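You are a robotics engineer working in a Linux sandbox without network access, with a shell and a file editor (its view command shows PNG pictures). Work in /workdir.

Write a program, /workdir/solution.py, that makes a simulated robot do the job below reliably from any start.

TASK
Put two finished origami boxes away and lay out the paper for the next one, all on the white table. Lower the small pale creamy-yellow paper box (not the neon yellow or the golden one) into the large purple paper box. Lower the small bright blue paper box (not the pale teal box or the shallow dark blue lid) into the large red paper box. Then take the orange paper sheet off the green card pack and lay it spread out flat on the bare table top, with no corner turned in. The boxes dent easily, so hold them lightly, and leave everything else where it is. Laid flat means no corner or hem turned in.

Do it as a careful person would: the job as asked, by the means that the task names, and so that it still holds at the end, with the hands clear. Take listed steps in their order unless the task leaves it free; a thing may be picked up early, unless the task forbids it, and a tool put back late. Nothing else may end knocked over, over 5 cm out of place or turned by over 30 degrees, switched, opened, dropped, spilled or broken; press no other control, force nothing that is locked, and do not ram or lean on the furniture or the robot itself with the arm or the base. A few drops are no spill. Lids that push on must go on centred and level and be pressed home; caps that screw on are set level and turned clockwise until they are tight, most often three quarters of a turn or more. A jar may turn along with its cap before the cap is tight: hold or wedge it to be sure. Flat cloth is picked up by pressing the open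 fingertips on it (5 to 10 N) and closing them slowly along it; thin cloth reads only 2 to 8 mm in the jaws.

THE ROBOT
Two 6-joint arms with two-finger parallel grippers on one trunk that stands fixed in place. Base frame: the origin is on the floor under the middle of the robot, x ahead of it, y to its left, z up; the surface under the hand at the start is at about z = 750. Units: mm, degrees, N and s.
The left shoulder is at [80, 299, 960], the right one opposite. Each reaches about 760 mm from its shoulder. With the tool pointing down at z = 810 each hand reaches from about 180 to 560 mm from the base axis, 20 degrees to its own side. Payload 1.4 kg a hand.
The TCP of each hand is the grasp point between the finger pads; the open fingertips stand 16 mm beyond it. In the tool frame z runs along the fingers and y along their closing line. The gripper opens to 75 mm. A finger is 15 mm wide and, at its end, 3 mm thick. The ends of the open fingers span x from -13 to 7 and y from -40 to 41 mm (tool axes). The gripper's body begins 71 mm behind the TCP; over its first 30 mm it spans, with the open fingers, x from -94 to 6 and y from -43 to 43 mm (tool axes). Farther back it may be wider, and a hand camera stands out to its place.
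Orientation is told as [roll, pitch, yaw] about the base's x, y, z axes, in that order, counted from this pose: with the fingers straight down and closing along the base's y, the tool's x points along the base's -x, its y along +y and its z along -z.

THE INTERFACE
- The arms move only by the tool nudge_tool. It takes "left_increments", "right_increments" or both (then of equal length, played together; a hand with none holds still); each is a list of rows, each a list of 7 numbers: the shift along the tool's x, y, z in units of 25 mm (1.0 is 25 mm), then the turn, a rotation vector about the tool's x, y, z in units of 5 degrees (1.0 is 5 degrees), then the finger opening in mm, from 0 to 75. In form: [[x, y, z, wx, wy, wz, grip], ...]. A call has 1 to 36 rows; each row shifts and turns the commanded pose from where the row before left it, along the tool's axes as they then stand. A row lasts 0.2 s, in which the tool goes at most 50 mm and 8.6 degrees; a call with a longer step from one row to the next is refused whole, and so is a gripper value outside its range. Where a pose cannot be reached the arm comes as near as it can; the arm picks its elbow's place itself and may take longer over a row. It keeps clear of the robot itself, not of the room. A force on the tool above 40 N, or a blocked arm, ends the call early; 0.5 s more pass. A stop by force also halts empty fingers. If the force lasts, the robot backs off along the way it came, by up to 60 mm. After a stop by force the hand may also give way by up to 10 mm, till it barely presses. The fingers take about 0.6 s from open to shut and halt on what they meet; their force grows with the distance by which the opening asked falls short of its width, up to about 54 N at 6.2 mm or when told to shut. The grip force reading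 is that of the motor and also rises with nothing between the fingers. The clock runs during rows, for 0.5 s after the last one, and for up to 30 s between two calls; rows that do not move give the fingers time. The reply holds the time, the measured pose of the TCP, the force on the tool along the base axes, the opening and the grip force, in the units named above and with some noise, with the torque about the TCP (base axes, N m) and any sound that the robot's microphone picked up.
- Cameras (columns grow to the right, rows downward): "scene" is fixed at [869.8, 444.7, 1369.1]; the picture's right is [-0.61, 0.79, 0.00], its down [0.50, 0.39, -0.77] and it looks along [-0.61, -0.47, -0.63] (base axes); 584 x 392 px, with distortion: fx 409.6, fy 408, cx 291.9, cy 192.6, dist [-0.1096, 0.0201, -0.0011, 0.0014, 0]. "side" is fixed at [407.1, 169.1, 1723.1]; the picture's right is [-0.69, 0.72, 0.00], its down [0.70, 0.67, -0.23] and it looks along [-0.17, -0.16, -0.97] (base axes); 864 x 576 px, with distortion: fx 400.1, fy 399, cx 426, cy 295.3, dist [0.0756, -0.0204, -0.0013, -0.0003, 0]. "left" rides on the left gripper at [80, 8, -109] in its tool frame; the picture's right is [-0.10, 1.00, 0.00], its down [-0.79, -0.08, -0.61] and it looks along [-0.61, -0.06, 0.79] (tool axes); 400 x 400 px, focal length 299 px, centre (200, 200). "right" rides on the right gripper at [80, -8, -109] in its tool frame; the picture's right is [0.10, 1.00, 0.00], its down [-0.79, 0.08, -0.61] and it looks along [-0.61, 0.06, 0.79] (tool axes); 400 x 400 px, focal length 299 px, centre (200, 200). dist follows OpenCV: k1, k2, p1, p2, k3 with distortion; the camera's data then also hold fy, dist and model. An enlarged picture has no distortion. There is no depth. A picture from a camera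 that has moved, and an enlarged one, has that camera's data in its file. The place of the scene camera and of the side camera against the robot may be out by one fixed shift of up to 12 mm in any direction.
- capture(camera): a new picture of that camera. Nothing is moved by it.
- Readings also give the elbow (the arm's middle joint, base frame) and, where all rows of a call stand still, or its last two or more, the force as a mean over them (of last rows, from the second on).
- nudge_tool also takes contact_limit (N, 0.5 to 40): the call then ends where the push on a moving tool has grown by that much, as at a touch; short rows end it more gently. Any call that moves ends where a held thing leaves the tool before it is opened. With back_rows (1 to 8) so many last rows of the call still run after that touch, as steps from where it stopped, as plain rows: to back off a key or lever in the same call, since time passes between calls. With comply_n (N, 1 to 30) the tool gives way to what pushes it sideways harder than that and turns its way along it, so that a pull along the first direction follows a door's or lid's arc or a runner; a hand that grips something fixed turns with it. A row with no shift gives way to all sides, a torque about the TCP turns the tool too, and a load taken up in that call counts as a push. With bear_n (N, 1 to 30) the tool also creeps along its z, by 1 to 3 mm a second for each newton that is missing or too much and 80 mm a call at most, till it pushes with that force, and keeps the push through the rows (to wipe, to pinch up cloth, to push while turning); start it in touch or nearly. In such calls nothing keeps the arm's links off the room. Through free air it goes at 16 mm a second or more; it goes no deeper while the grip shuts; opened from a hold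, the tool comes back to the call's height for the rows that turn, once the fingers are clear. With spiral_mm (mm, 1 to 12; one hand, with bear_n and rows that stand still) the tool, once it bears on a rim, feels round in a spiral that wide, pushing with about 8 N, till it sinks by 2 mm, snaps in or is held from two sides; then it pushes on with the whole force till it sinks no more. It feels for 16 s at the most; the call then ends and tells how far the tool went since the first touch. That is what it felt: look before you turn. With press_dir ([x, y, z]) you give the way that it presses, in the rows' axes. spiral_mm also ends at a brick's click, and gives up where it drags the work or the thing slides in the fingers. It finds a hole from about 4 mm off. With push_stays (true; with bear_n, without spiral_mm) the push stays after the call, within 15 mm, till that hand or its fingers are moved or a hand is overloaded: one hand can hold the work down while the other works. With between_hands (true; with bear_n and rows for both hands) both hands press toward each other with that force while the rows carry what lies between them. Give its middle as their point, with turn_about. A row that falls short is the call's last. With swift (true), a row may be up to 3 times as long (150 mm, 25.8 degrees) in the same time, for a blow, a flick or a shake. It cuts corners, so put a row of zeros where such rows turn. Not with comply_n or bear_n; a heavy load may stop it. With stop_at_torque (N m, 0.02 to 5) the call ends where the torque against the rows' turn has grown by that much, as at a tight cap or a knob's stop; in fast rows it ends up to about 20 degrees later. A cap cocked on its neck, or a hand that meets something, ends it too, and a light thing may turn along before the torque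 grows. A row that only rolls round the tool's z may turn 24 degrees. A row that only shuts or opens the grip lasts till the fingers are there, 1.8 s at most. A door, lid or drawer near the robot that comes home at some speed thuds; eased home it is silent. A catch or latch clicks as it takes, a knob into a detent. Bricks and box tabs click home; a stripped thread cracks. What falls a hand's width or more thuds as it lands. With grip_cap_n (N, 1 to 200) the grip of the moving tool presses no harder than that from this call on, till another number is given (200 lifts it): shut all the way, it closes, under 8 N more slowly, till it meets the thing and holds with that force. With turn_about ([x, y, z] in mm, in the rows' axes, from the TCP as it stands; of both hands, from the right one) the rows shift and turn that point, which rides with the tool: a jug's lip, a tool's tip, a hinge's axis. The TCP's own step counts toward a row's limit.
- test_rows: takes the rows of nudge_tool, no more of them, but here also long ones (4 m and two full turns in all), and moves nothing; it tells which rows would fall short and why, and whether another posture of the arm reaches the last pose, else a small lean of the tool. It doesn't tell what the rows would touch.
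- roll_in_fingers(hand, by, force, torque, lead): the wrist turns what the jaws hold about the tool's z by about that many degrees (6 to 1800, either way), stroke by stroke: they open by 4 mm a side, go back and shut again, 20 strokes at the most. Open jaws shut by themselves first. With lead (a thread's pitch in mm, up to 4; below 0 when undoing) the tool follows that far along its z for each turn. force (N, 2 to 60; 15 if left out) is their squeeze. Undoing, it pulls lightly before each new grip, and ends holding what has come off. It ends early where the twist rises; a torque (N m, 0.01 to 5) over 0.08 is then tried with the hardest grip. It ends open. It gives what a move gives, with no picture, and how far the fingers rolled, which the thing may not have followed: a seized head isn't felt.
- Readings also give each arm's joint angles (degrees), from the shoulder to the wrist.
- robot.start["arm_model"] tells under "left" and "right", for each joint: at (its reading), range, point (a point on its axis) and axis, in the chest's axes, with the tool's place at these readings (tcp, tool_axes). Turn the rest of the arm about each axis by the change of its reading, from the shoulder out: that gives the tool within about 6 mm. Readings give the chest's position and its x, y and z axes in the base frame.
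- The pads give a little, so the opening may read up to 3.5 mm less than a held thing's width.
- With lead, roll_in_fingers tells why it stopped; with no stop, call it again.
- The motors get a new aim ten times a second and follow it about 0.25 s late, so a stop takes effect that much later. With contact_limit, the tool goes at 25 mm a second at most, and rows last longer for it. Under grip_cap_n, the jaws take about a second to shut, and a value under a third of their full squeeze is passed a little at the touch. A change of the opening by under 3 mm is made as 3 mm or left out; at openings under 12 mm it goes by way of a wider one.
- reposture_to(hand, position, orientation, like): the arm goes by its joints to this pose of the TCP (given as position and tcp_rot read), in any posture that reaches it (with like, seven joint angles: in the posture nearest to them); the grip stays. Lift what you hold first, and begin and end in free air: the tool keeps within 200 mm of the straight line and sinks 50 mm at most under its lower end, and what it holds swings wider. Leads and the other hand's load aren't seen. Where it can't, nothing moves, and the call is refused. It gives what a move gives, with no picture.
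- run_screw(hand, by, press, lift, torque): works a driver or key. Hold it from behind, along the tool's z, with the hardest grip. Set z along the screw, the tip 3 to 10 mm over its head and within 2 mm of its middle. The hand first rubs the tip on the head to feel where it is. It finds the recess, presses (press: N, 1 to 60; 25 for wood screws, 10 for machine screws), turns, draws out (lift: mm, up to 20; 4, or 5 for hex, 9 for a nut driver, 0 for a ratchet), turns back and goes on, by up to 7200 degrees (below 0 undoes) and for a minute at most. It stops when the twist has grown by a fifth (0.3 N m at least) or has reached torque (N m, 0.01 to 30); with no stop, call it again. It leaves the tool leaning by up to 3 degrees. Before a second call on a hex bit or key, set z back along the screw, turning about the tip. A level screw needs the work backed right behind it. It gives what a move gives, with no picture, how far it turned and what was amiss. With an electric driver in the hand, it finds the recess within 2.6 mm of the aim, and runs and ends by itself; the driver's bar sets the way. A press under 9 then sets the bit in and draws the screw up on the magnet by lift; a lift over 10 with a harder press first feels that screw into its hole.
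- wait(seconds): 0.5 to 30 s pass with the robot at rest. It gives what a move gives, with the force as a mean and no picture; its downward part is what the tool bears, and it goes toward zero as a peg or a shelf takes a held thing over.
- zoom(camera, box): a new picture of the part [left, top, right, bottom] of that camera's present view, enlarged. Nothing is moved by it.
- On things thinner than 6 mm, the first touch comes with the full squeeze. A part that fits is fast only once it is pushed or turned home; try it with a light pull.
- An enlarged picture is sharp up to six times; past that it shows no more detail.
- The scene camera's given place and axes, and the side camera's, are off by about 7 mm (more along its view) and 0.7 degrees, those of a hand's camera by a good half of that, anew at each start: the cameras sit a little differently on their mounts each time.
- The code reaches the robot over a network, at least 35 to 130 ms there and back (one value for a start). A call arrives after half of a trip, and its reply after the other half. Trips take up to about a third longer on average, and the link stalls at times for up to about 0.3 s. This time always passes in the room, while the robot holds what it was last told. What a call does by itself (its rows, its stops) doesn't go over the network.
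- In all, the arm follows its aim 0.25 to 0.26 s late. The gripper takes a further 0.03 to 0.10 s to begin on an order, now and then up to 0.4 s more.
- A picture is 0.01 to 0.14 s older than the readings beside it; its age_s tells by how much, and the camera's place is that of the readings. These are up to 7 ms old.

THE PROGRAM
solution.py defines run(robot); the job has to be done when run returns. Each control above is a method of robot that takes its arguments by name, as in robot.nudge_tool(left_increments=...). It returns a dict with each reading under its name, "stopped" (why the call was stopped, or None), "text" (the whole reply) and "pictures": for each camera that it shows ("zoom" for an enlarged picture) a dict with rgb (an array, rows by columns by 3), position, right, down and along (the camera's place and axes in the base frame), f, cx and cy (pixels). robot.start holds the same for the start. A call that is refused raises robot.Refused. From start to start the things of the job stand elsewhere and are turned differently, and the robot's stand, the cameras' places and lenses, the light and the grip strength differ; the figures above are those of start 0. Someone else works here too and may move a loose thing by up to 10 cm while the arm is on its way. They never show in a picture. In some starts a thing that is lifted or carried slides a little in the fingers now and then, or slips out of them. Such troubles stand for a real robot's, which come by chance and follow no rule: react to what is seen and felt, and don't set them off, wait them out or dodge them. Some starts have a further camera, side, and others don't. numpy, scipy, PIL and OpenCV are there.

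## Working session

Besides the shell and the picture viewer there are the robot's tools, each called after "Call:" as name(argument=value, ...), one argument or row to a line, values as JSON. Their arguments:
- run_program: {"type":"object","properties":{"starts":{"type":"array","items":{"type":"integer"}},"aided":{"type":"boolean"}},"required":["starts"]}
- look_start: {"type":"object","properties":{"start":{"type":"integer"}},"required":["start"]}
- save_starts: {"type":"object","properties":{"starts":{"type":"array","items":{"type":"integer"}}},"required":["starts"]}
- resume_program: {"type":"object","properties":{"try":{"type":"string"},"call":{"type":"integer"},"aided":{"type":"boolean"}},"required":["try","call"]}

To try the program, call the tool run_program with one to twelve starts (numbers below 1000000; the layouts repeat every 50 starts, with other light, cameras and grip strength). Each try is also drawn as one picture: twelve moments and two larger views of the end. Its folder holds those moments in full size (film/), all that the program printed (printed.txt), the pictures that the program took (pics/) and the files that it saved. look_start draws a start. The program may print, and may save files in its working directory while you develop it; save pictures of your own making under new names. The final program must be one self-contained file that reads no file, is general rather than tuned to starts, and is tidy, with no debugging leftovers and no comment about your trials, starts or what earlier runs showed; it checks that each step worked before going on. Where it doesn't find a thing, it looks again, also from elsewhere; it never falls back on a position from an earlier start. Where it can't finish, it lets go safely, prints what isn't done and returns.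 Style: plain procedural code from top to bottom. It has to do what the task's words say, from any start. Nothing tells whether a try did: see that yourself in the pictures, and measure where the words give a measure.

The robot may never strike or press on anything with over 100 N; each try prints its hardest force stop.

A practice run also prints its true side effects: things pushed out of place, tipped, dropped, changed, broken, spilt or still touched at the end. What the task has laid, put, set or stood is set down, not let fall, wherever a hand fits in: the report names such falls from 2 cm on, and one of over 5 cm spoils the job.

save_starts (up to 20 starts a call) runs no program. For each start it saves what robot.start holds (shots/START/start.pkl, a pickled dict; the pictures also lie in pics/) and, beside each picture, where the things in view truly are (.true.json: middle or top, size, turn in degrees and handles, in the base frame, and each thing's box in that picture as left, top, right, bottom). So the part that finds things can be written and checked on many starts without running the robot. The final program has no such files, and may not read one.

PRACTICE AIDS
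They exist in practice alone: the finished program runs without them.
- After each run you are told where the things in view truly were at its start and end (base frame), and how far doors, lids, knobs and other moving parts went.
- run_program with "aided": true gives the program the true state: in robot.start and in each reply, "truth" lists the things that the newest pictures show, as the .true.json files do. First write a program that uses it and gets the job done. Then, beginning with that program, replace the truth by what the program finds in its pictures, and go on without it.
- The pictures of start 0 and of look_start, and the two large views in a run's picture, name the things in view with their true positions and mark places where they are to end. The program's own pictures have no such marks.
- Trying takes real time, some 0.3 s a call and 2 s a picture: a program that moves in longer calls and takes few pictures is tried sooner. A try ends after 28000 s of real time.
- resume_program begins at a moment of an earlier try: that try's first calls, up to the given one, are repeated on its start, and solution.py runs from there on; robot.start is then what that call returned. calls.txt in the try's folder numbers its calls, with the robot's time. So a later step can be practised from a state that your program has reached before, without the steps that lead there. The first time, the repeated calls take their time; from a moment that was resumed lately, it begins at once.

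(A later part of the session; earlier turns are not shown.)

Call:
run_program(
  starts=[7140,7044,7047,7048,7049,7005,7042,7046,7011,7003,7007,7009],
)

```text
start 7140: the program ran to its end; ended at 250 s after 175 calls; force stops 0; side effects: none; picture: runs/064_start7140/film.png
truly, at the start (base frame, mm): pale yellow paper box middle [652.0, 231.0, 788.0], turned -65.0 degrees; purple large paper box middle [514.0, 277.0, 768.0], turned -78.0 degrees; blue paper box middle [616.0, 233.0, 763.0], turned -64.0 degrees; red large paper box middle [444.0, 171.0, 768.0], turned 167.0 degrees; orange paper sheet middle [410.0, -80.0, 763.0], its own corners [[330.0, -10.0, 763.0], [340.0, -160.0, 763.0], [490.0, -150.0, 763.0], [480.0, 0.0, 763.0]], 100% lying open; white craft table top [540.0, 0.0, 750.0], turned -90.0 degrees; sealed card pack middle [410.0, -80.0, 756.0], turned -90.0 degrees; pale green paper sheet middle [620.0, 0.0, 751.0], its own corners [[548.0, 78.0, 752.0], [542.0, -72.0, 754.0], [691.0, -78.0, 750.0], [698.0, 72.0, 750.0]], 100% lying open; coat button middle [580.0, 360.0, 752.0], turned -61.0 degrees; coat button middle [555.0, 420.0, 752.0], turned -24.0 degrees
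truly, at the end (base frame, mm): pale yellow paper box middle [510.0, 280.0, 764.0], turned -167.0 degrees; purple large paper box middle [509.0, 278.0, 768.0], turned -76.0 degrees; blue paper box middle [443.0, 170.0, 764.0], turned -99.0 degrees; red large paper box middle [444.0, 171.0, 768.0], turned 167.0 degrees; orange paper sheet middle [378.0, -304.0, 750.0], its own corners [[302.0, -231.0, 750.0], [305.0, -381.0, 750.0], [455.0, -377.0, 750.0], [452.0, -227.0, 750.0]], 100% lying open; white craft table top [540.0, 0.0, 750.0], turned -90.0 degrees; coat button middle [540.0, 500.0, 752.0], turned -19.0 degrees; coat button middle [555.0, 420.0, 752.0], turned -24.0 degrees; coat button middle [580.0, 360.0, 752.0], turned -61.0 degrees

start 7044: the program ran to its end; ended at 250 s after 173 calls; force stops 0; side effects: none; picture: runs/064_start7044/film.png
truly, at the start (base frame, mm): pale yellow paper box middle [602.0, 231.0, 788.0], turned -65.0 degrees; purple large paper box middle [309.0, 444.0, 768.0], turned 63.0 degrees; blue paper box middle [566.0, 233.0, 763.0], turned -64.0 degrees; red large paper box middle [337.0, 267.0, 768.0], turned -116.0 degrees; orange paper sheet middle [360.0, -80.0, 763.0], its own corners [[280.0, -10.0, 763.0], [290.0, -160.0, 763.0], [440.0, -150.0, 763.0], [430.0, 0.0, 763.0]], 100% lying open; white craft table top [490.0, 0.0, 750.0], turned -90.0 degrees; sealed card pack middle [360.0, -80.0, 756.0], turned -90.0 degrees; coat button middle [505.0, 420.0, 752.0], turned -24.0 degrees; coat button middle [530.0, 360.0, 752.0], turned -61.0 degrees; coat button middle [490.0, 500.0, 752.0], turned -19.0 degrees; pale green paper sheet middle [570.0, 0.0, 751.0], its own corners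 [[498.0, 78.0, 752.0], [492.0, -72.0, 754.0], [641.0, -78.0, 750.0], [648.0, 72.0, 750.0]], 100% lying open; coat button middle [540.0, 470.0, 752.0], turned -40.0 degrees; coat button middle [570.0, 410.0, 752.0], turned -77.0 degrees; eraser middle [530.0, 560.0, 756.0], turned -70.0 degrees; coat button middle [610.0, 360.0, 752.0], turned -3.0 degrees; coat button middle [600.0, 465.0, 752.0], turned -56.0 degrees
truly, at the end (base frame, mm): pale yellow paper box middle [307.0, 444.0, 764.0], turned -28.0 degrees; purple large paper box middle [313.0, 441.0, 768.0], turned 66.0 degrees; blue paper box middle [330.0, 267.0, 764.0], turned 65.0 degrees; red large paper box middle [338.0, 266.0, 768.0], turned -115.0 degrees; orange paper sheet middle [318.0, -309.0, 750.0], its own corners [[238.0, -239.0, 750.0], [249.0, -389.0, 750.0], [398.0, -378.0, 750.0], [388.0, -229.0, 750.0]], 100% lying open; white craft table top [490.0, 0.0, 750.0], turned -90.0 degrees; coat button middle [490.0, 500.0, 752.0], turned -19.0 degrees; coat button middle [505.0, 420.0, 752.0], turned -24.0 degrees; coat button middle [530.0, 360.0, 752.0], turned -61.0 degrees; coat button middle [540.0, 470.0, 752.0], turned -40.0 degrees; eraser middle [530.0, 560.0, 756.0], turned -70.0 degrees; coat button middle [570.0, 410.0, 752.0], turned -77.0 degrees

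start 7047: the program ran to its end; ended at 270 s after 190 calls; force stops 0; side effects: none; picture: runs/064_start7047/film.png
truly, at the start (base frame, mm): pale yellow paper box middle [602.0, 231.0, 788.0], turned -65.0 degrees; purple large paper box middle [370.0, 491.0, 768.0], turned -146.0 degrees; blue paper box middle [566.0, 233.0, 763.0], turned -64.0 degrees; red large paper box middle [379.0, 299.0, 768.0], turned 175.0 degrees; orange paper sheet middle [360.0, -80.0, 763.0], its own corners [[280.0, -10.0, 763.0], [290.0, -160.0, 763.0], [440.0, -150.0, 763.0], [430.0, 0.0, 763.0]], 100% lying open; white craft table top [490.0, 0.0, 750.0], turned -90.0 degrees; sealed card pack middle [360.0, -80.0, 756.0], turned -90.0 degrees; coat button middle [505.0, 420.0, 752.0], turned -24.0 degrees; coat button middle [530.0, 360.0, 752.0], turned -61.0 degrees; coat button middle [490.0, 500.0, 752.0], turned -19.0 degrees; coat button middle [540.0, 470.0, 752.0], turned -40.0 degrees; coat button middle [570.0, 410.0, 752.0], turned -77.0 degrees; pale green paper sheet middle [570.0, 0.0, 751.0], its own corners [[498.0, 78.0, 752.0], [492.0, -72.0, 754.0], [641.0, -78.0, 750.0], [648.0, 72.0, 750.0]], 100% lying open; coat button middle [610.0, 360.0, 752.0], turned -3.0 degrees; eraser middle [530.0, 560.0, 756.0], turned -70.0 degrees; coat button middle [600.0, 465.0, 752.0], turned -56.0 degrees
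truly, at the end (base frame, mm): pale yellow paper box middle [373.0, 490.0, 764.0], turned -56.0 degrees; purple large paper box middle [370.0, 491.0, 768.0], turned -146.0 degrees; blue paper box middle [372.0, 298.0, 764.0], turned 86.0 degrees; red large paper box middle [379.0, 299.0, 768.0], turned 175.0 degrees; orange paper sheet middle [325.0, -320.0, 750.0], its own corners [[242.0, -255.0, 750.0], [259.0, -404.0, 750.0], [408.0, -386.0, 750.0], [391.0, -237.0, 750.0]], 100% lying open; white craft table top [490.0, 0.0, 750.0], turned -90.0 degrees; coat button middle [490.0, 500.0, 752.0], turned -19.0 degrees; coat button middle [505.0, 420.0, 752.0], turned -24.0 degrees; coat button middle [530.0, 360.0, 752.0], turned -61.0 degrees; coat button middle [540.0, 470.0, 752.0], turned -40.0 degrees; eraser middle [530.0, 560.0, 756.0], turned -70.0 degrees; coat button middle [570.0, 410.0, 752.0], turned -77.0 degrees

start 7048: the program ran to its end; ended at 281 s after 189 calls; force stops 0; side effects: none; picture: runs/064_start7048/film.png
truly, at the start (base frame, mm): pale yellow paper box middle [602.0, 281.0, 788.0], turned -65.0 degrees; purple large paper box middle [375.0, 515.0, 768.0], turned 103.0 degrees; blue paper box middle [566.0, 283.0, 763.0], turned -64.0 degrees; red large paper box middle [461.0, 238.0, 768.0], turned -173.0 degrees; orange paper sheet middle [360.0, -30.0, 763.0], its own corners [[280.0, 40.0, 763.0], [290.0, -110.0, 763.0], [440.0, -100.0, 763.0], [430.0, 50.0, 763.0]], 100% lying open; white craft table top [490.0, 50.0, 750.0], turned -90.0 degrees; sealed card pack middle [360.0, -30.0, 756.0], turned -90.0 degrees; coat button middle [530.0, 410.0, 752.0], turned -61.0 degrees; coat button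 middle [505.0, 470.0, 752.0], turned -24.0 degrees; coat button middle [490.0, 550.0, 752.0], turned -19.0 degrees; pale green paper sheet middle [570.0, 50.0, 751.0], its own corners [[498.0, 128.0, 752.0], [492.0, -22.0, 754.0], [641.0, -28.0, 750.0], [648.0, 122.0, 750.0]], 100% lying open; coat button middle [570.0, 460.0, 752.0], turned -77.0 degrees; coat button middle [540.0, 520.0, 752.0], turned -40.0 degrees; coat button middle [610.0, 410.0, 752.0], turned -3.0 degrees; coat button middle [600.0, 515.0, 752.0], turned -56.0 degrees; eraser middle [530.0, 610.0, 756.0], turned -70.0 degrees
truly, at the end (base frame, mm): pale yellow paper box middle [373.0, 513.0, 764.0], turned -75.0 degrees; purple large paper box middle [374.0, 510.0, 768.0], turned 105.0 degrees; blue paper box middle [460.0, 241.0, 764.0], turned 9.0 degrees; red large paper box middle [461.0, 236.0, 768.0], turned -171.0 degrees; orange paper sheet middle [325.0, -277.0, 750.0], its own corners [[241.0, -212.0, 750.0], [259.0, -361.0, 750.0], [408.0, -342.0, 750.0], [390.0, -194.0, 750.0]], 100% lying open; white craft table top [490.0, 50.0, 750.0], turned -90.0 degrees; coat button middle [505.0, 470.0, 752.0], turned -24.0 degrees; coat button middle [490.0, 550.0, 752.0], turned -19.0 degrees; coat button middle [530.0, 410.0, 752.0], turned -61.0 degrees; coat button middle [540.0, 520.0, 752.0], turned -40.0 degrees; coat button middle [570.0, 460.0, 752.0], turned -77.0 degrees; eraser middle [530.0, 610.0, 756.0], turned -70.0 degrees

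start 7049: the program ran to its end; ended at 244 s after 173 calls; force stops 0; side effects: none; picture: runs/064_start7049/film.png
truly, at the start (base frame, mm): pale yellow paper box middle [652.0, 181.0, 788.0], turned -65.0 degrees; purple large paper box middle [466.0, 173.0, 768.0], turned -39.0 degrees; blue paper box middle [616.0, 183.0, 763.0], turned -64.0 degrees; red large paper box middle [286.0, 75.0, 768.0], turned 3.0 degrees; orange paper sheet middle [410.0, -130.0, 763.0], its own corners [[330.0, -60.0, 763.0], [340.0, -210.0, 763.0], [490.0, -200.0, 763.0], [480.0, -50.0, 763.0]], 100% lying open; white craft table top [540.0, -50.0, 750.0], turned -90.0 degrees; sealed card pack middle [410.0, -130.0, 756.0], turned -90.0 degrees; coat button middle [580.0, 310.0, 752.0], turned -61.0 degrees; coat button middle [555.0, 370.0, 752.0], turned -24.0 degrees; coat button middle [540.0, 450.0, 752.0], turned -19.0 degrees; coat button middle [620.0, 360.0, 752.0], turned -77.0 degrees; pale green paper sheet middle [620.0, -50.0, 751.0], its own corners [[548.0, 28.0, 752.0], [542.0, -122.0, 754.0], [691.0, -128.0, 750.0], [698.0, 22.0, 750.0]], 100% lying open
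truly, at the end (base frame, mm): pale yellow paper box middle [460.0, 173.0, 764.0], turned -42.0 degrees; purple large paper box middle [458.0, 176.0, 768.0], turned -43.0 degrees; blue paper box middle [281.0, 76.0, 764.0], turned -173.0 degrees; red large paper box middle [286.0, 75.0, 768.0], turned 3.0 degrees; orange paper sheet middle [381.0, -361.0, 750.0], its own corners [[298.0, -294.0, 750.0], [314.0, -443.0, 750.0], [463.0, -427.0, 750.0], [447.0, -278.0, 750.0]], 100% lying open; white craft table top [540.0, -50.0, 750.0], turned -90.0 degrees; coat button middle [540.0, 450.0, 752.0], turned -19.0 degrees; coat button middle [555.0, 370.0, 752.0], turned -24.0 degrees; eraser middle [580.0, 510.0, 756.0], turned -70.0 degrees; coat button middle [590.0, 420.0, 752.0], turned -40.0 degrees

start 7005: the program ran to its end; ended at 342 s after 215 calls; force stops 0; side effects: none; picture: runs/064_start7005/film.png
truly, at the start (base frame, mm): pale yellow paper box middle [624.0, -297.0, 788.0], turned -110.0 degrees; purple large paper box middle [660.0, 17.0, 768.0], turned -11.0 degrees; blue paper box middle [600.0, -271.0, 763.0], turned -109.0 degrees; red large paper box middle [455.0, -37.0, 768.0], turned -178.0 degrees; orange paper sheet middle [233.0, -346.0, 763.0], its own corners [[226.0, -241.0, 763.0], [128.0, -354.0, 763.0], [241.0, -452.0, 763.0], [339.0, -339.0, 763.0]], 100% lying open; white craft table top [382.0, -382.0, 750.0], turned -135.0 degrees; sealed card pack middle [233.0, -346.0, 756.0], turned -135.0 degrees; pale green paper sheet middle [438.0, -438.0, 751.0], its own corners [[443.0, -332.0, 752.0], [332.0, -434.0, 754.0], [434.0, -544.0, 750.0], [544.0, -443.0, 750.0]], 100% lying open; pale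 teal paper box middle [582.0, -494.0, 788.0], turned -93.0 degrees; bone folder middle [230.0, -661.0, 753.0], turned -51.0 degrees; golden yellow paper box middle [476.0, -592.0, 763.0], turned -180.0 degrees; green paper box middle [549.0, -524.0, 763.0], turned -166.0 degrees; hot pink paper box middle [606.0, -452.0, 763.0], turned -152.0 degrees; neon yellow paper box middle [642.0, -342.0, 763.0], turned -107.0 degrees
truly, at the end (base frame, mm): pale yellow paper box middle [657.0, 18.0, 764.0], turned -13.0 degrees; purple large paper box middle [658.0, 21.0, 768.0], turned -14.0 degrees; blue paper box middle [454.0, -40.0, 764.0], turned -88.0 degrees; red large paper box middle [454.0, -41.0, 768.0], turned -178.0 degrees; orange paper sheet middle [505.0, -231.0, 750.0], its own corners [[498.0, -125.0, 750.0], [399.0, -238.0, 750.0], [512.0, -337.0, 750.0], [611.0, -224.0, 750.0]], 100% lying open; white craft table top [382.0, -382.0, 750.0], turned -135.0 degrees; sealed card pack middle [233.0, -346.0, 756.0], turned -135.0 degrees; pale green paper sheet middle [438.0, -438.0, 751.0], its own corners [[443.0, -332.0, 752.0], [332.0, -434.0, 754.0], [434.0, -544.0, 750.0], [544.0, -443.0, 750.0]], 100% lying open; bone folder middle [230.0, -661.0, 753.0], turned -51.0 degrees; golden yellow paper box middle [476.0, -592.0, 763.0], turned -180.0 degrees; green paper box middle [549.0, -524.0, 763.0], turned -166.0 degrees; pale teal paper box middle [582.0, -494.0, 788.0], turned -93.0 degrees

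start 7042: the program ran to its end; ended at 335 s after 219 calls; force stops 0; side effects: none; picture: runs/064_start7042/film.png
truly, at the start (base frame, mm): pale yellow paper box middle [589.0, -262.0, 788.0], turned -110.0 degrees; purple large paper box middle [655.0, 140.0, 768.0], turned 25.0 degrees; blue paper box middle [565.0, -235.0, 763.0], turned -109.0 degrees; red large paper box middle [421.0, -30.0, 768.0], turned 81.0 degrees; orange paper sheet middle [198.0, -311.0, 763.0], its own corners [[191.0, -205.0, 763.0], [92.0, -319.0, 763.0], [205.0, -417.0, 763.0], [304.0, -304.0, 763.0]], 100% lying open; white craft table top [347.0, -346.0, 750.0], turned -135.0 degrees; sealed card pack middle [198.0, -311.0, 756.0], turned -135.0 degrees; pale green paper sheet middle [403.0, -403.0, 751.0], its own corners [[407.0, -297.0, 752.0], [297.0, -398.0, 754.0], [398.0, -509.0, 750.0], [509.0, -407.0, 750.0]], 100% lying open; pale teal paper box middle [546.0, -458.0, 788.0], turned -93.0 degrees; neon yellow paper box middle [606.0, -306.0, 763.0], turned -107.0 degrees; hot pink paper box middle [571.0, -416.0, 763.0], turned -152.0 degrees; green paper box middle [514.0, -488.0, 763.0], turned -166.0 degrees; golden yellow paper box middle [441.0, -557.0, 763.0], turned -180.0 degrees; coat button middle [629.0, -120.0, 752.0], turned -106.0 degrees
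truly, at the end (base frame, mm): pale yellow paper box middle [655.0, 144.0, 764.0], turned 25.0 degrees; purple large paper box middle [652.0, 143.0, 768.0], turned 24.0 degrees; blue paper box middle [418.0, -38.0, 764.0], turned -100.0 degrees; red large paper box middle [416.0, -31.0, 768.0], turned 80.0 degrees; orange paper sheet middle [472.0, -208.0, 750.0], its own corners [[463.0, -102.0, 750.0], [367.0, -218.0, 750.0], [482.0, -314.0, 750.0], [578.0, -198.0, 750.0]], 100% lying open; white craft table top [347.0, -346.0, 750.0], turned -135.0 degrees; sealed card pack middle [198.0, -311.0, 756.0], turned -135.0 degrees; pale green paper sheet middle [403.0, -403.0, 751.0], its own corners [[407.0, -297.0, 752.0], [297.0, -398.0, 754.0], [398.0, -509.0, 750.0], [509.0, -407.0, 750.0]], 100% lying open; bone folder middle [195.0, -626.0, 753.0], turned -51.0 degrees; golden yellow paper box middle [441.0, -557.0, 763.0], turned -180.0 degrees; green paper box middle [514.0, -488.0, 763.0], turned -166.0 degrees; pale teal paper box middle [546.0, -458.0, 788.0], turned -93.0 degrees; hot pink paper box middle [571.0, -416.0, 763.0], turned -152.0 degrees; rubber stamp middle [283.0, -778.0, 789.0], turned -125.0 degrees

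start 7046: the program ran to its end; ended at 843 s after 415 calls; force stops 0; side effects: none; picture: runs/064_start7046/film.png
truly, at the start (base frame, mm): pale yellow paper box middle [554.0, -226.0, 788.0], turned -110.0 degrees; purple large paper box middle [566.0, 234.0, 768.0], turned -110.0 degrees; blue paper box middle [530.0, -200.0, 763.0], turned -109.0 degrees; red large paper box middle [356.0, -34.0, 768.0], turned 80.0 degrees; orange paper sheet middle [163.0, -276.0, 763.0], its own corners [[155.0, -170.0, 763.0], [57.0, -283.0, 763.0], [170.0, -382.0, 763.0], [268.0, -268.0, 763.0]], 100% lying open; white craft table top [311.0, -311.0, 750.0], turned -135.0 degrees; pale green paper sheet middle [367.0, -367.0, 751.0], its own corners [[372.0, -261.0, 752.0], [262.0, -363.0, 754.0], [363.0, -473.0, 750.0], [473.0, -372.0, 750.0]], 100% lying open; sealed card pack middle [163.0, -276.0, 756.0], turned -135.0 degrees; pale teal paper box middle [511.0, -423.0, 788.0], turned -93.0 degrees; neon yellow paper box middle [571.0, -271.0, 763.0], turned -107.0 degrees; hot pink paper box middle [536.0, -381.0, 763.0], turned -152.0 degrees; green paper box middle [478.0, -453.0, 763.0], turned -166.0 degrees; golden yellow paper box middle [405.0, -521.0, 763.0], turned -180.0 degrees; coat button middle [594.0, -85.0, 752.0], turned -106.0 degrees; coat button middle [651.0, -141.0, 752.0], turned -48.0 degrees; coat button middle [619.0, -25.0, 752.0], turned -69.0 degrees
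truly, at the end (base frame, mm): pale yellow paper box middle [564.0, 234.0, 764.0], turned -18.0 degrees; purple large paper box middle [563.0, 230.0, 768.0], turned -108.0 degrees; blue paper box middle [356.0, -38.0, 764.0], turned -101.0 degrees; red large paper box middle [354.0, -32.0, 768.0], turned 82.0 degrees; orange paper sheet middle [240.0, -482.0, 750.0], its own corners [[233.0, -376.0, 750.0], [134.0, -490.0, 750.0], [248.0, -588.0, 750.0], [346.0, -475.0, 750.0]], 100% lying open; white craft table top [311.0, -311.0, 750.0], turned -135.0 degrees; pale green paper sheet middle [367.0, -367.0, 751.0], its own corners [[372.0, -261.0, 752.0], [262.0, -363.0, 754.0], [363.0, -473.0, 750.0], [473.0, -372.0, 750.0]], 100% lying open; golden yellow paper box middle [405.0, -521.0, 763.0], turned -180.0 degrees; sealed card pack middle [163.0, -276.0, 756.0], turned -135.0 degrees; bone folder middle [159.0, -590.0, 753.0], turned -51.0 degrees; green paper box middle [478.0, -453.0, 763.0], turned -166.0 degrees; pale teal paper box middle [511.0, -423.0, 788.0], turned -93.0 degrees; rubber stamp middle [248.0, -742.0, 789.0], turned -125.0 degrees; hot pink paper box middle [536.0, -381.0, 763.0], turned -152.0 degrees; white paper lid middle [530.0, -615.0, 759.0], turned -144.0 degrees; glue stick cap middle [347.0, -813.0, 830.0], turned -135.0 degrees
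The left hand: stopped in row 6 (left hand): the held thing left the tool; the commanded pose is now the measured one

start 7011: the program ran to its end; ended at 416 s after 223 calls; force stops 0; side effects: none; picture: runs/064_start7011/film.png
truly, at the start (base frame, mm): pale yellow paper box middle [554.0, -297.0, 788.0], turned -110.0 degrees; purple large paper box middle [395.0, -115.0, 768.0], turned 154.0 degrees; blue paper box middle [530.0, -271.0, 763.0], turned -109.0 degrees; red large paper box middle [218.0, -150.0, 768.0], turned -41.0 degrees; orange paper sheet middle [163.0, -346.0, 763.0], its own corners [[155.0, -241.0, 763.0], [57.0, -354.0, 763.0], [170.0, -452.0, 763.0], [269.0, -339.0, 763.0]], 100% lying open; white craft table top [311.0, -382.0, 750.0], turned -135.0 degrees; sealed card pack middle [163.0, -346.0, 756.0], turned -135.0 degrees; pale green paper sheet middle [367.0, -438.0, 751.0], its own corners [[372.0, -332.0, 752.0], [262.0, -434.0, 754.0], [363.0, -544.0, 750.0], [473.0, -443.0, 750.0]], 100% lying open; pale teal paper box middle [511.0, -494.0, 788.0], turned -93.0 degrees; coat button middle [594.0, -155.0, 752.0], turned -106.0 degrees; green paper box middle [478.0, -524.0, 763.0], turned -166.0 degrees; golden yellow paper box middle [405.0, -592.0, 763.0], turned -180.0 degrees; hot pink paper box middle [536.0, -452.0, 763.0], turned -152.0 degrees; coat button middle [619.0, -95.0, 752.0], turned -69.0 degrees; neon yellow paper box middle [571.0, -342.0, 763.0], turned -107.0 degrees; bone folder middle [159.0, -661.0, 753.0], turned -51.0 degrees
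truly, at the end (base frame, mm): pale yellow paper box middle [391.0, -120.0, 764.0], turned -115.0 degrees; purple large paper box middle [392.0, -115.0, 768.0], turned 153.0 degrees; blue paper box middle [219.0, -152.0, 764.0], turned -42.0 degrees; red large paper box middle [220.0, -151.0, 768.0], turned -42.0 degrees; orange paper sheet middle [212.0, -533.0, 750.0], its own corners [[211.0, -427.0, 750.0], [106.0, -534.0, 750.0], [214.0, -639.0, 750.0], [318.0, -531.0, 750.0]], 100% lying open; white craft table top [311.0, -382.0, 750.0], turned -135.0 degrees; sealed card pack middle [163.0, -346.0, 756.0], turned -135.0 degrees; pale green paper sheet middle [367.0, -438.0, 751.0], its own corners [[372.0, -332.0, 752.0], [262.0, -434.0, 754.0], [363.0, -544.0, 750.0], [473.0, -443.0, 750.0]], 100% lying open; golden yellow paper box middle [405.0, -592.0, 763.0], turned -180.0 degrees; bone folder middle [159.0, -661.0, 753.0], turned -51.0 degrees; pale teal paper box middle [511.0, -494.0, 788.0], turned -93.0 degrees; green paper box middle [478.0, -524.0, 763.0], turned -166.0 degrees; hot pink paper box middle [536.0, -452.0, 763.0], turned -152.0 degrees; neon yellow paper box middle [571.0, -342.0, 763.0], turned -107.0 degrees
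The right hand: stopped in row 1 (right hand): the held thing left the tool; the commanded pose is now the measured one

start 7003: the program ran to its end; ended at 269 s after 168 calls; force stops 0; side effects: none; picture: runs/064_start7003/film.png
truly, at the start (base frame, mm): pale yellow paper box middle [589.0, -262.0, 788.0], turned -110.0 degrees; purple large paper box middle [479.0, -173.0, 768.0], turned -62.0 degrees; blue paper box middle [565.0, -235.0, 763.0], turned -109.0 degrees; red large paper box middle [351.0, 12.0, 768.0], turned 136.0 degrees; orange paper sheet middle [198.0, -311.0, 763.0], its own corners [[191.0, -205.0, 763.0], [92.0, -319.0, 763.0], [205.0, -417.0, 763.0], [304.0, -304.0, 763.0]], 100% lying open; white craft table top [346.0, -346.0, 750.0], turned -135.0 degrees; sealed card pack middle [198.0, -311.0, 756.0], turned -135.0 degrees; pale green paper sheet middle [403.0, -403.0, 751.0], its own corners [[407.0, -297.0, 752.0], [297.0, -398.0, 754.0], [398.0, -509.0, 750.0], [509.0, -407.0, 750.0]], 100% lying open; pale teal paper box middle [546.0, -459.0, 788.0], turned -93.0 degrees; golden yellow paper box middle [440.0, -557.0, 763.0], turned -180.0 degrees; green paper box middle [514.0, -489.0, 763.0], turned -166.0 degrees; hot pink paper box middle [571.0, -416.0, 763.0], turned -152.0 degrees; bone folder middle [194.0, -626.0, 753.0], turned -51.0 degrees; neon yellow paper box middle [606.0, -307.0, 763.0], turned -107.0 degrees; coat button middle [629.0, -120.0, 752.0], turned -106.0 degrees; coat button middle [654.0, -60.0, 752.0], turned -69.0 degrees
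truly, at the end (base frame, mm): pale yellow paper box middle [475.0, -175.0, 764.0], turned -62.0 degrees; purple large paper box middle [478.0, -176.0, 768.0], turned -60.0 degrees; blue paper box middle [351.0, 8.0, 764.0], turned -135.0 degrees; red large paper box middle [351.0, 12.0, 768.0], turned 136.0 degrees; orange paper sheet middle [242.0, -504.0, 750.0], its own corners [[253.0, -399.0, 750.0], [136.0, -493.0, 750.0], [231.0, -610.0, 750.0], [347.0, -515.0, 750.0]], 100% lying open; white craft table top [346.0, -346.0, 750.0], turned -135.0 degrees; sealed card pack middle [198.0, -311.0, 756.0], turned -135.0 degrees; pale green paper sheet middle [403.0, -403.0, 751.0], its own corners [[407.0, -297.0, 752.0], [297.0, -398.0, 754.0], [398.0, -509.0, 750.0], [509.0, -407.0, 750.0]], 100% lying open; bone folder middle [194.0, -626.0, 753.0], turned -51.0 degrees; golden yellow paper box middle [440.0, -557.0, 763.0], turned -180.0 degrees; pale teal paper box middle [546.0, -459.0, 788.0], turned -93.0 degrees; green paper box middle [514.0, -489.0, 763.0], turned -166.0 degrees; hot pink paper box middle [571.0, -416.0, 763.0], turned -152.0 degrees; rubber stamp middle [283.0, -778.0, 789.0], turned -125.0 degrees

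start 7007: the program ran to its end; ended at 281 s after 169 calls; force stops 0; side effects: none; picture: runs/064_start7007/film.png
truly, at the start (base frame, mm): pale yellow paper box middle [589.0, -262.0, 788.0], turned -110.0 degrees; purple large paper box middle [413.0, 60.0, 768.0], turned -118.0 degrees; blue paper box middle [565.0, -235.0, 763.0], turned -109.0 degrees; red large paper box middle [429.0, -103.0, 768.0], turned -64.0 degrees; orange paper sheet middle [198.0, -311.0, 763.0], its own corners [[191.0, -205.0, 763.0], [92.0, -319.0, 763.0], [205.0, -417.0, 763.0], [304.0, -304.0, 763.0]], 100% lying open; white craft table top [347.0, -346.0, 750.0], turned -135.0 degrees; sealed card pack middle [198.0, -311.0, 756.0], turned -135.0 degrees; pale green paper sheet middle [403.0, -403.0, 751.0], its own corners [[407.0, -297.0, 752.0], [297.0, -398.0, 754.0], [398.0, -509.0, 750.0], [509.0, -407.0, 750.0]], 100% lying open; pale teal paper box middle [546.0, -458.0, 788.0], turned -93.0 degrees; green paper box middle [514.0, -488.0, 763.0], turned -166.0 degrees; hot pink paper box middle [571.0, -416.0, 763.0], turned -152.0 degrees; neon yellow paper box middle [606.0, -306.0, 763.0], turned -107.0 degrees; golden yellow paper box middle [441.0, -557.0, 763.0], turned -180.0 degrees; coat button middle [629.0, -120.0, 752.0], turned -106.0 degrees; coat button middle [654.0, -60.0, 752.0], turned -69.0 degrees
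truly, at the end (base frame, mm): pale yellow paper box middle [413.0, 56.0, 764.0], turned -26.0 degrees; purple large paper box middle [417.0, 55.0, 768.0], turned -114.0 degrees; blue paper box middle [426.0, -104.0, 764.0], turned -155.0 degrees; red large paper box middle [427.0, -101.0, 768.0], turned -65.0 degrees; orange paper sheet middle [282.0, -527.0, 750.0], its own corners [[277.0, -422.0, 750.0], [176.0, -532.0, 750.0], [286.0, -633.0, 750.0], [388.0, -523.0, 750.0]], 100% lying open; white craft table top [347.0, -346.0, 750.0], turned -135.0 degrees; sealed card pack middle [198.0, -311.0, 756.0], turned -135.0 degrees; pale green paper sheet middle [403.0, -403.0, 751.0], its own corners [[407.0, -297.0, 752.0], [297.0, -398.0, 754.0], [398.0, -509.0, 750.0], [509.0, -407.0, 750.0]], 100% lying open; bone folder middle [195.0, -626.0, 753.0], turned -51.0 degrees; golden yellow paper box middle [441.0, -557.0, 763.0], turned -180.0 degrees; green paper box middle [514.0, -488.0, 763.0], turned -166.0 degrees; pale teal paper box middle [546.0, -458.0, 788.0], turned -93.0 degrees; hot pink paper box middle [571.0, -416.0, 763.0], turned -152.0 degrees; rubber stamp middle [283.0, -778.0, 789.0], turned -125.0 degrees

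start 7009: the program ran to its end; ended at 292 s after 168 calls; force stops 0; side effects: none; picture: runs/064_start7009/film.png
truly, at the start (base frame, mm): pale yellow paper box middle [589.0, -191.0, 788.0], turned -110.0 degrees; purple large paper box middle [500.0, 60.0, 768.0], turned -38.0 degrees; blue paper box middle [565.0, -165.0, 763.0], turned -109.0 degrees; red large paper box middle [398.0, 4.0, 768.0], turned -167.0 degrees; orange paper sheet middle [198.0, -240.0, 763.0], its own corners [[191.0, -135.0, 763.0], [92.0, -248.0, 763.0], [205.0, -346.0, 763.0], [304.0, -233.0, 763.0]], 100% lying open; white craft table top [346.0, -276.0, 750.0], turned -135.0 degrees; sealed card pack middle [198.0, -240.0, 756.0], turned -135.0 degrees; pale green paper sheet middle [403.0, -332.0, 751.0], its own corners [[407.0, -226.0, 752.0], [297.0, -328.0, 754.0], [398.0, -438.0, 750.0], [509.0, -337.0, 750.0]], 100% lying open; pale teal paper box middle [546.0, -388.0, 788.0], turned -93.0 degrees; green paper box middle [514.0, -418.0, 763.0], turned -166.0 degrees; golden yellow paper box middle [440.0, -486.0, 763.0], turned -180.0 degrees; hot pink paper box middle [571.0, -346.0, 763.0], turned -152.0 degrees; neon yellow paper box middle [606.0, -236.0, 763.0], turned -107.0 degrees; bone folder middle [194.0, -555.0, 753.0], turned -51.0 degrees; coat button middle [629.0, -49.0, 752.0], turned -106.0 degrees; coat button middle [654.0, 11.0, 752.0], turned -69.0 degrees
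truly, at the end (base frame, mm): pale yellow paper box middle [498.0, 60.0, 764.0], turned -39.0 degrees; purple large paper box middle [495.0, 61.0, 768.0], turned -40.0 degrees; blue paper box middle [397.0, -1.0, 764.0], turned -76.0 degrees; red large paper box middle [397.0, -2.0, 768.0], turned -165.0 degrees; orange paper sheet middle [259.0, -448.0, 750.0], its own corners [[255.0, -342.0, 750.0], [153.0, -452.0, 750.0], [264.0, -554.0, 750.0], [365.0, -443.0, 750.0]], 100% lying open; white craft table top [346.0, -276.0, 750.0], turned -135.0 degrees; bone folder middle [194.0, -555.0, 753.0], turned -51.0 degrees; pale green paper sheet middle [403.0, -332.0, 751.0], its own corners [[407.0, -226.0, 752.0], [297.0, -328.0, 754.0], [398.0, -438.0, 750.0], [509.0, -337.0, 750.0]], 100% lying open; golden yellow paper box middle [440.0, -486.0, 763.0], turned -180.0 degrees; sealed card pack middle [198.0, -241.0, 756.0], turned -135.0 degrees; rubber stamp middle [283.0, -707.0, 789.0], turned -125.0 degrees; green paper box middle [514.0, -418.0, 763.0], turned -166.0 degrees; pale teal paper box middle [546.0, -388.0, 788.0], turned -93.0 degrees; glue stick cap middle [382.0, -778.0, 830.0], turned -135.0 degrees; hot pink paper box middle [571.0, -346.0, 763.0], turned -152.0 degrees; dark blue paper lid middle [495.0, -665.0, 759.0], turned -123.0 degrees
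The right hand: stopped in row 4 (right hand): the held thing left the tool; the commanded pose is now the measured one
The right hand: stopped in row 1 (right hand): the held thing left the tool; the commanded pose is now the measured one
```

View /workdir/runs/064_start7046/film.png

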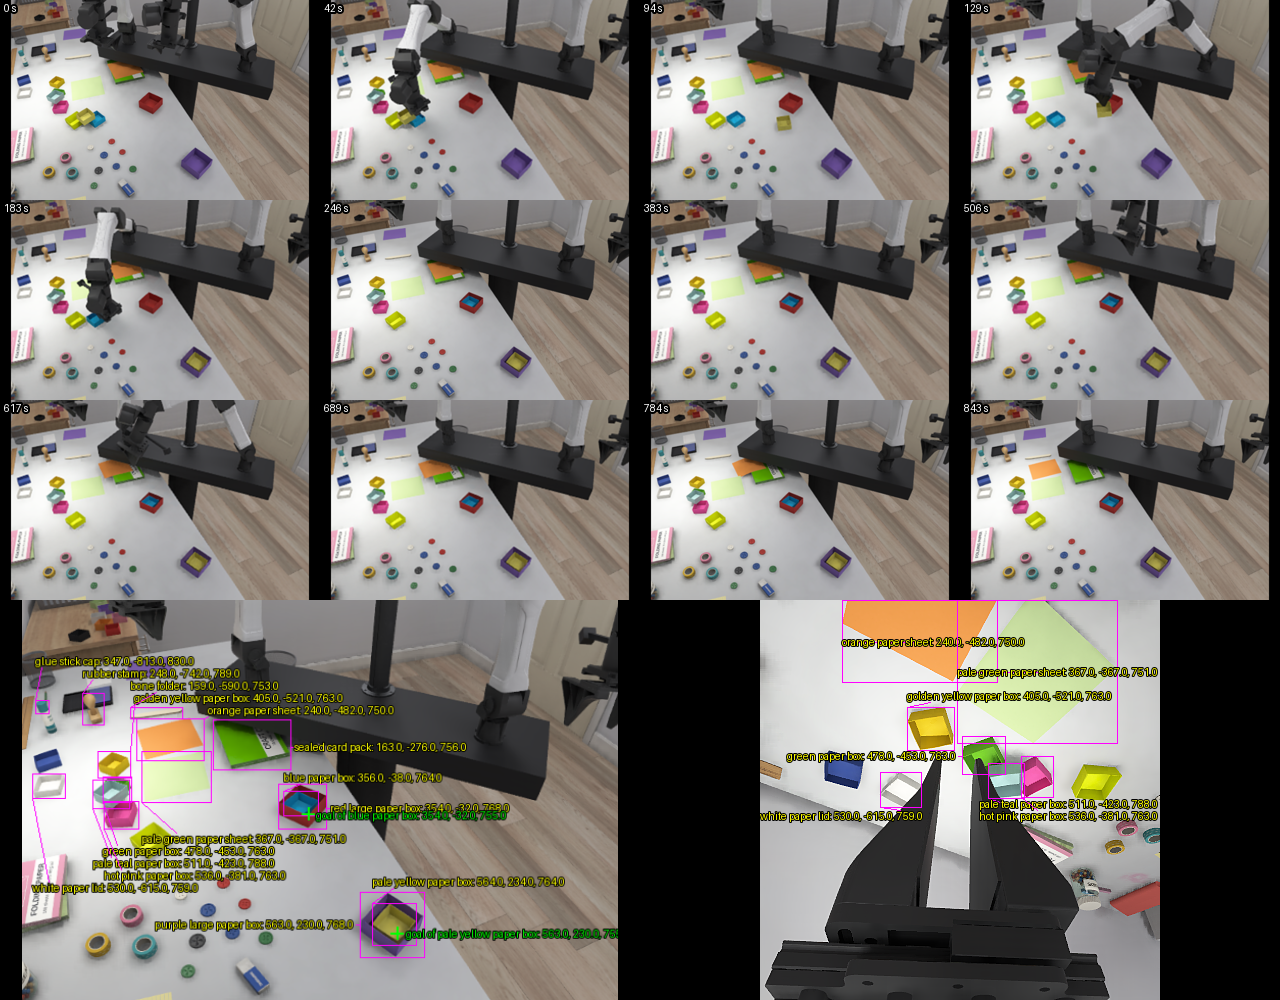

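```bash
cd /workdir; ls runs/064_start7046/pics | grep png | sed 's/.png//' | tr '\n' ' '; echo; awk '{printf "%s:%s%s ", $1, int($2), substr($4,1,1)}' runs/064_start7046/calls.txt | cut -c1400-
```

```text
000_left 000_right 000_scene 000_side 004_scene 005_side 008_right 010_right 016_right 022_right 039_right 043_right 049_right 051_right 057_right 071_scene 072_side 073_zoom 074_zoom 078_left 080_left 083_left 088_left 099_left 104_left 107_left 110_left 116_left 129_scene 130_side 131_zoom 132_zoom 133_scene 134_side 136_right 139_right 144_right 148_right 165_right 168_right 172_right 175_right 181_right 183_right 188_right 201_scene 202_side 203_zoom 204_zoom 205_scene 206_side 207_zoom 208_zoom 212_left 213_zoom 214_zoom 216_left 226_right 227_zoom 228_zoom 229_zoom 230_zoom 237_left 244_right 245_zoom 246_zoom 247_zoom 248_zoom 254_left 259_right 263_scene 264_side 265_zoom 266_zoom 269_left 270_zoom 272_zoom 274_left 287_right 288_zoom 289_zoom 290_zoom 291_zoom 298_left 305_right 306_zoom 307_zoom 308_zoom 309_zoom 315_left 320_right 335_scene 336_side 337_zoom 338_zoom 341_left 342_zoom 343_zoom 349_right 351_right 352_zoom 353_zoom 354_zoom 355_zoom 360_left 364_right 365_zoom 366_zoom 367_zoom 368_zoom 371_right 376_scene 377_side 378_zoom 379_zoom 383_left 384_zoom 385_zoom 391_right 393_right 394_zoom 395_zoom 396_zoom 397_zoom 400_left 405_right 406_zoom 407_zoom 408_zoom 409_zoom 412_right 425_scene 426_side 427_zoom 428_zoom 430_right 434_scene 435_side 436_zoom 437_zoom 439_right 444_right 461_scene 462_side 463_zoom 464_zoom 
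7z 176:248c 177:248c 178:248z 179:249z 180:258n 181:266n 182:266c 183:268z 184:268z 185:273n 186:273c 187:283n 188:290n 189:291n 190:294n 191:295n 192:297n 193:300n 194:300c 195:302z 196:302z 197:304z 198:304z 199:308n 200:310n 201:311n 202:314n 203:322n 204:322c 205:331n 206:332n 207:335n 208:337n 209:340n 210:340c 211:342z 212:343z 213:345z 214:345z 215:350n 216:352n 217:356n 218:363n 219:363c 220:372n 221:373n 222:376n 223:377n 224:377c 225:379n 226:382n 227:382c 228:383c 229:383z 230:383z 231:393n 232:401n 233:401c 234:403z 235:403z 236:408n 237:408c 238:418n 239:425n 240:428n 241:429n 242:430n 243:432n 244:434n 245:437n 246:438n 247:440n 248:442n 249:443c 250:444z 251:444z 252:447z 253:447z 254:451n 255:453n 256:454n 257:457n 258:464n 259:465c 260:474n 261:475n 262:478n 263:479n 264:483n 265:483c 266:485z 267:485z 268:488z 269:488z 270:492n 271:494n 272:499n 273:505n 274:506c 275:514n 276:515n 277:518n 278:520n 279:520c 280:523n 281:525n 282:526n 283:528n 284:531n 285:533n 286:536n 287:537n 288:538n 289:541n 290:543n 291:545n 292:548n 293:548c 294:548c 295:549z 296:549z 297:559n 298:567n 299:567c 300:569z 301:569z 302:578n 303:586n 304:587n 305:591n 306:591c 307:599n 308:599c 309:601z 310:601z 311:603z 312:603z 313:608n 314:616n 315:617n 316:617c 317:627n 318:628n 319:631n 320:631c 321:633z 322:633z 323:635z 324:635z 325:642n 326:643n 327:643c 328:645n 329:646n 330:649n 331:649c 332:649c 333:650z 334:650z 335:660n 336:668n 337:669n 338:669c 339:671z 340:671z 341:680n 342:688n 343:689n 344:693n 345:694c 346:701n 347:701c 348:703z 349:703z 350:705z 351:705z 352:710n 353:718n 354:718c 355:727n 356:728n 357:732n 358:732c 359:733z 360:734z 361:736z 362:736z 363:742n 364:744n 365:744c 366:747n 367:749n 368:752n 369:754n 370:757n 371:758n 372:759n 373:762n 374:764n 375:765n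 376:769n 377:769c 378:769c 379:770z 380:770z 381:776n 382:777c 383:778n 384:779n 385:783n 386:783c 387:783c 388:784z 389:784z 390:791n 391:791c 392:794n 393:795n 394:802n 395:804n 396:804c 397:808n 398:809n 399:811n 400:812n 401:814n 402:817n 403:820n 404:822n 405:824n 406:828n 407:831n 408:834n 409:835n 410:837n 411:841n 412:841c 413:842c 414:842z 415:842z 
```

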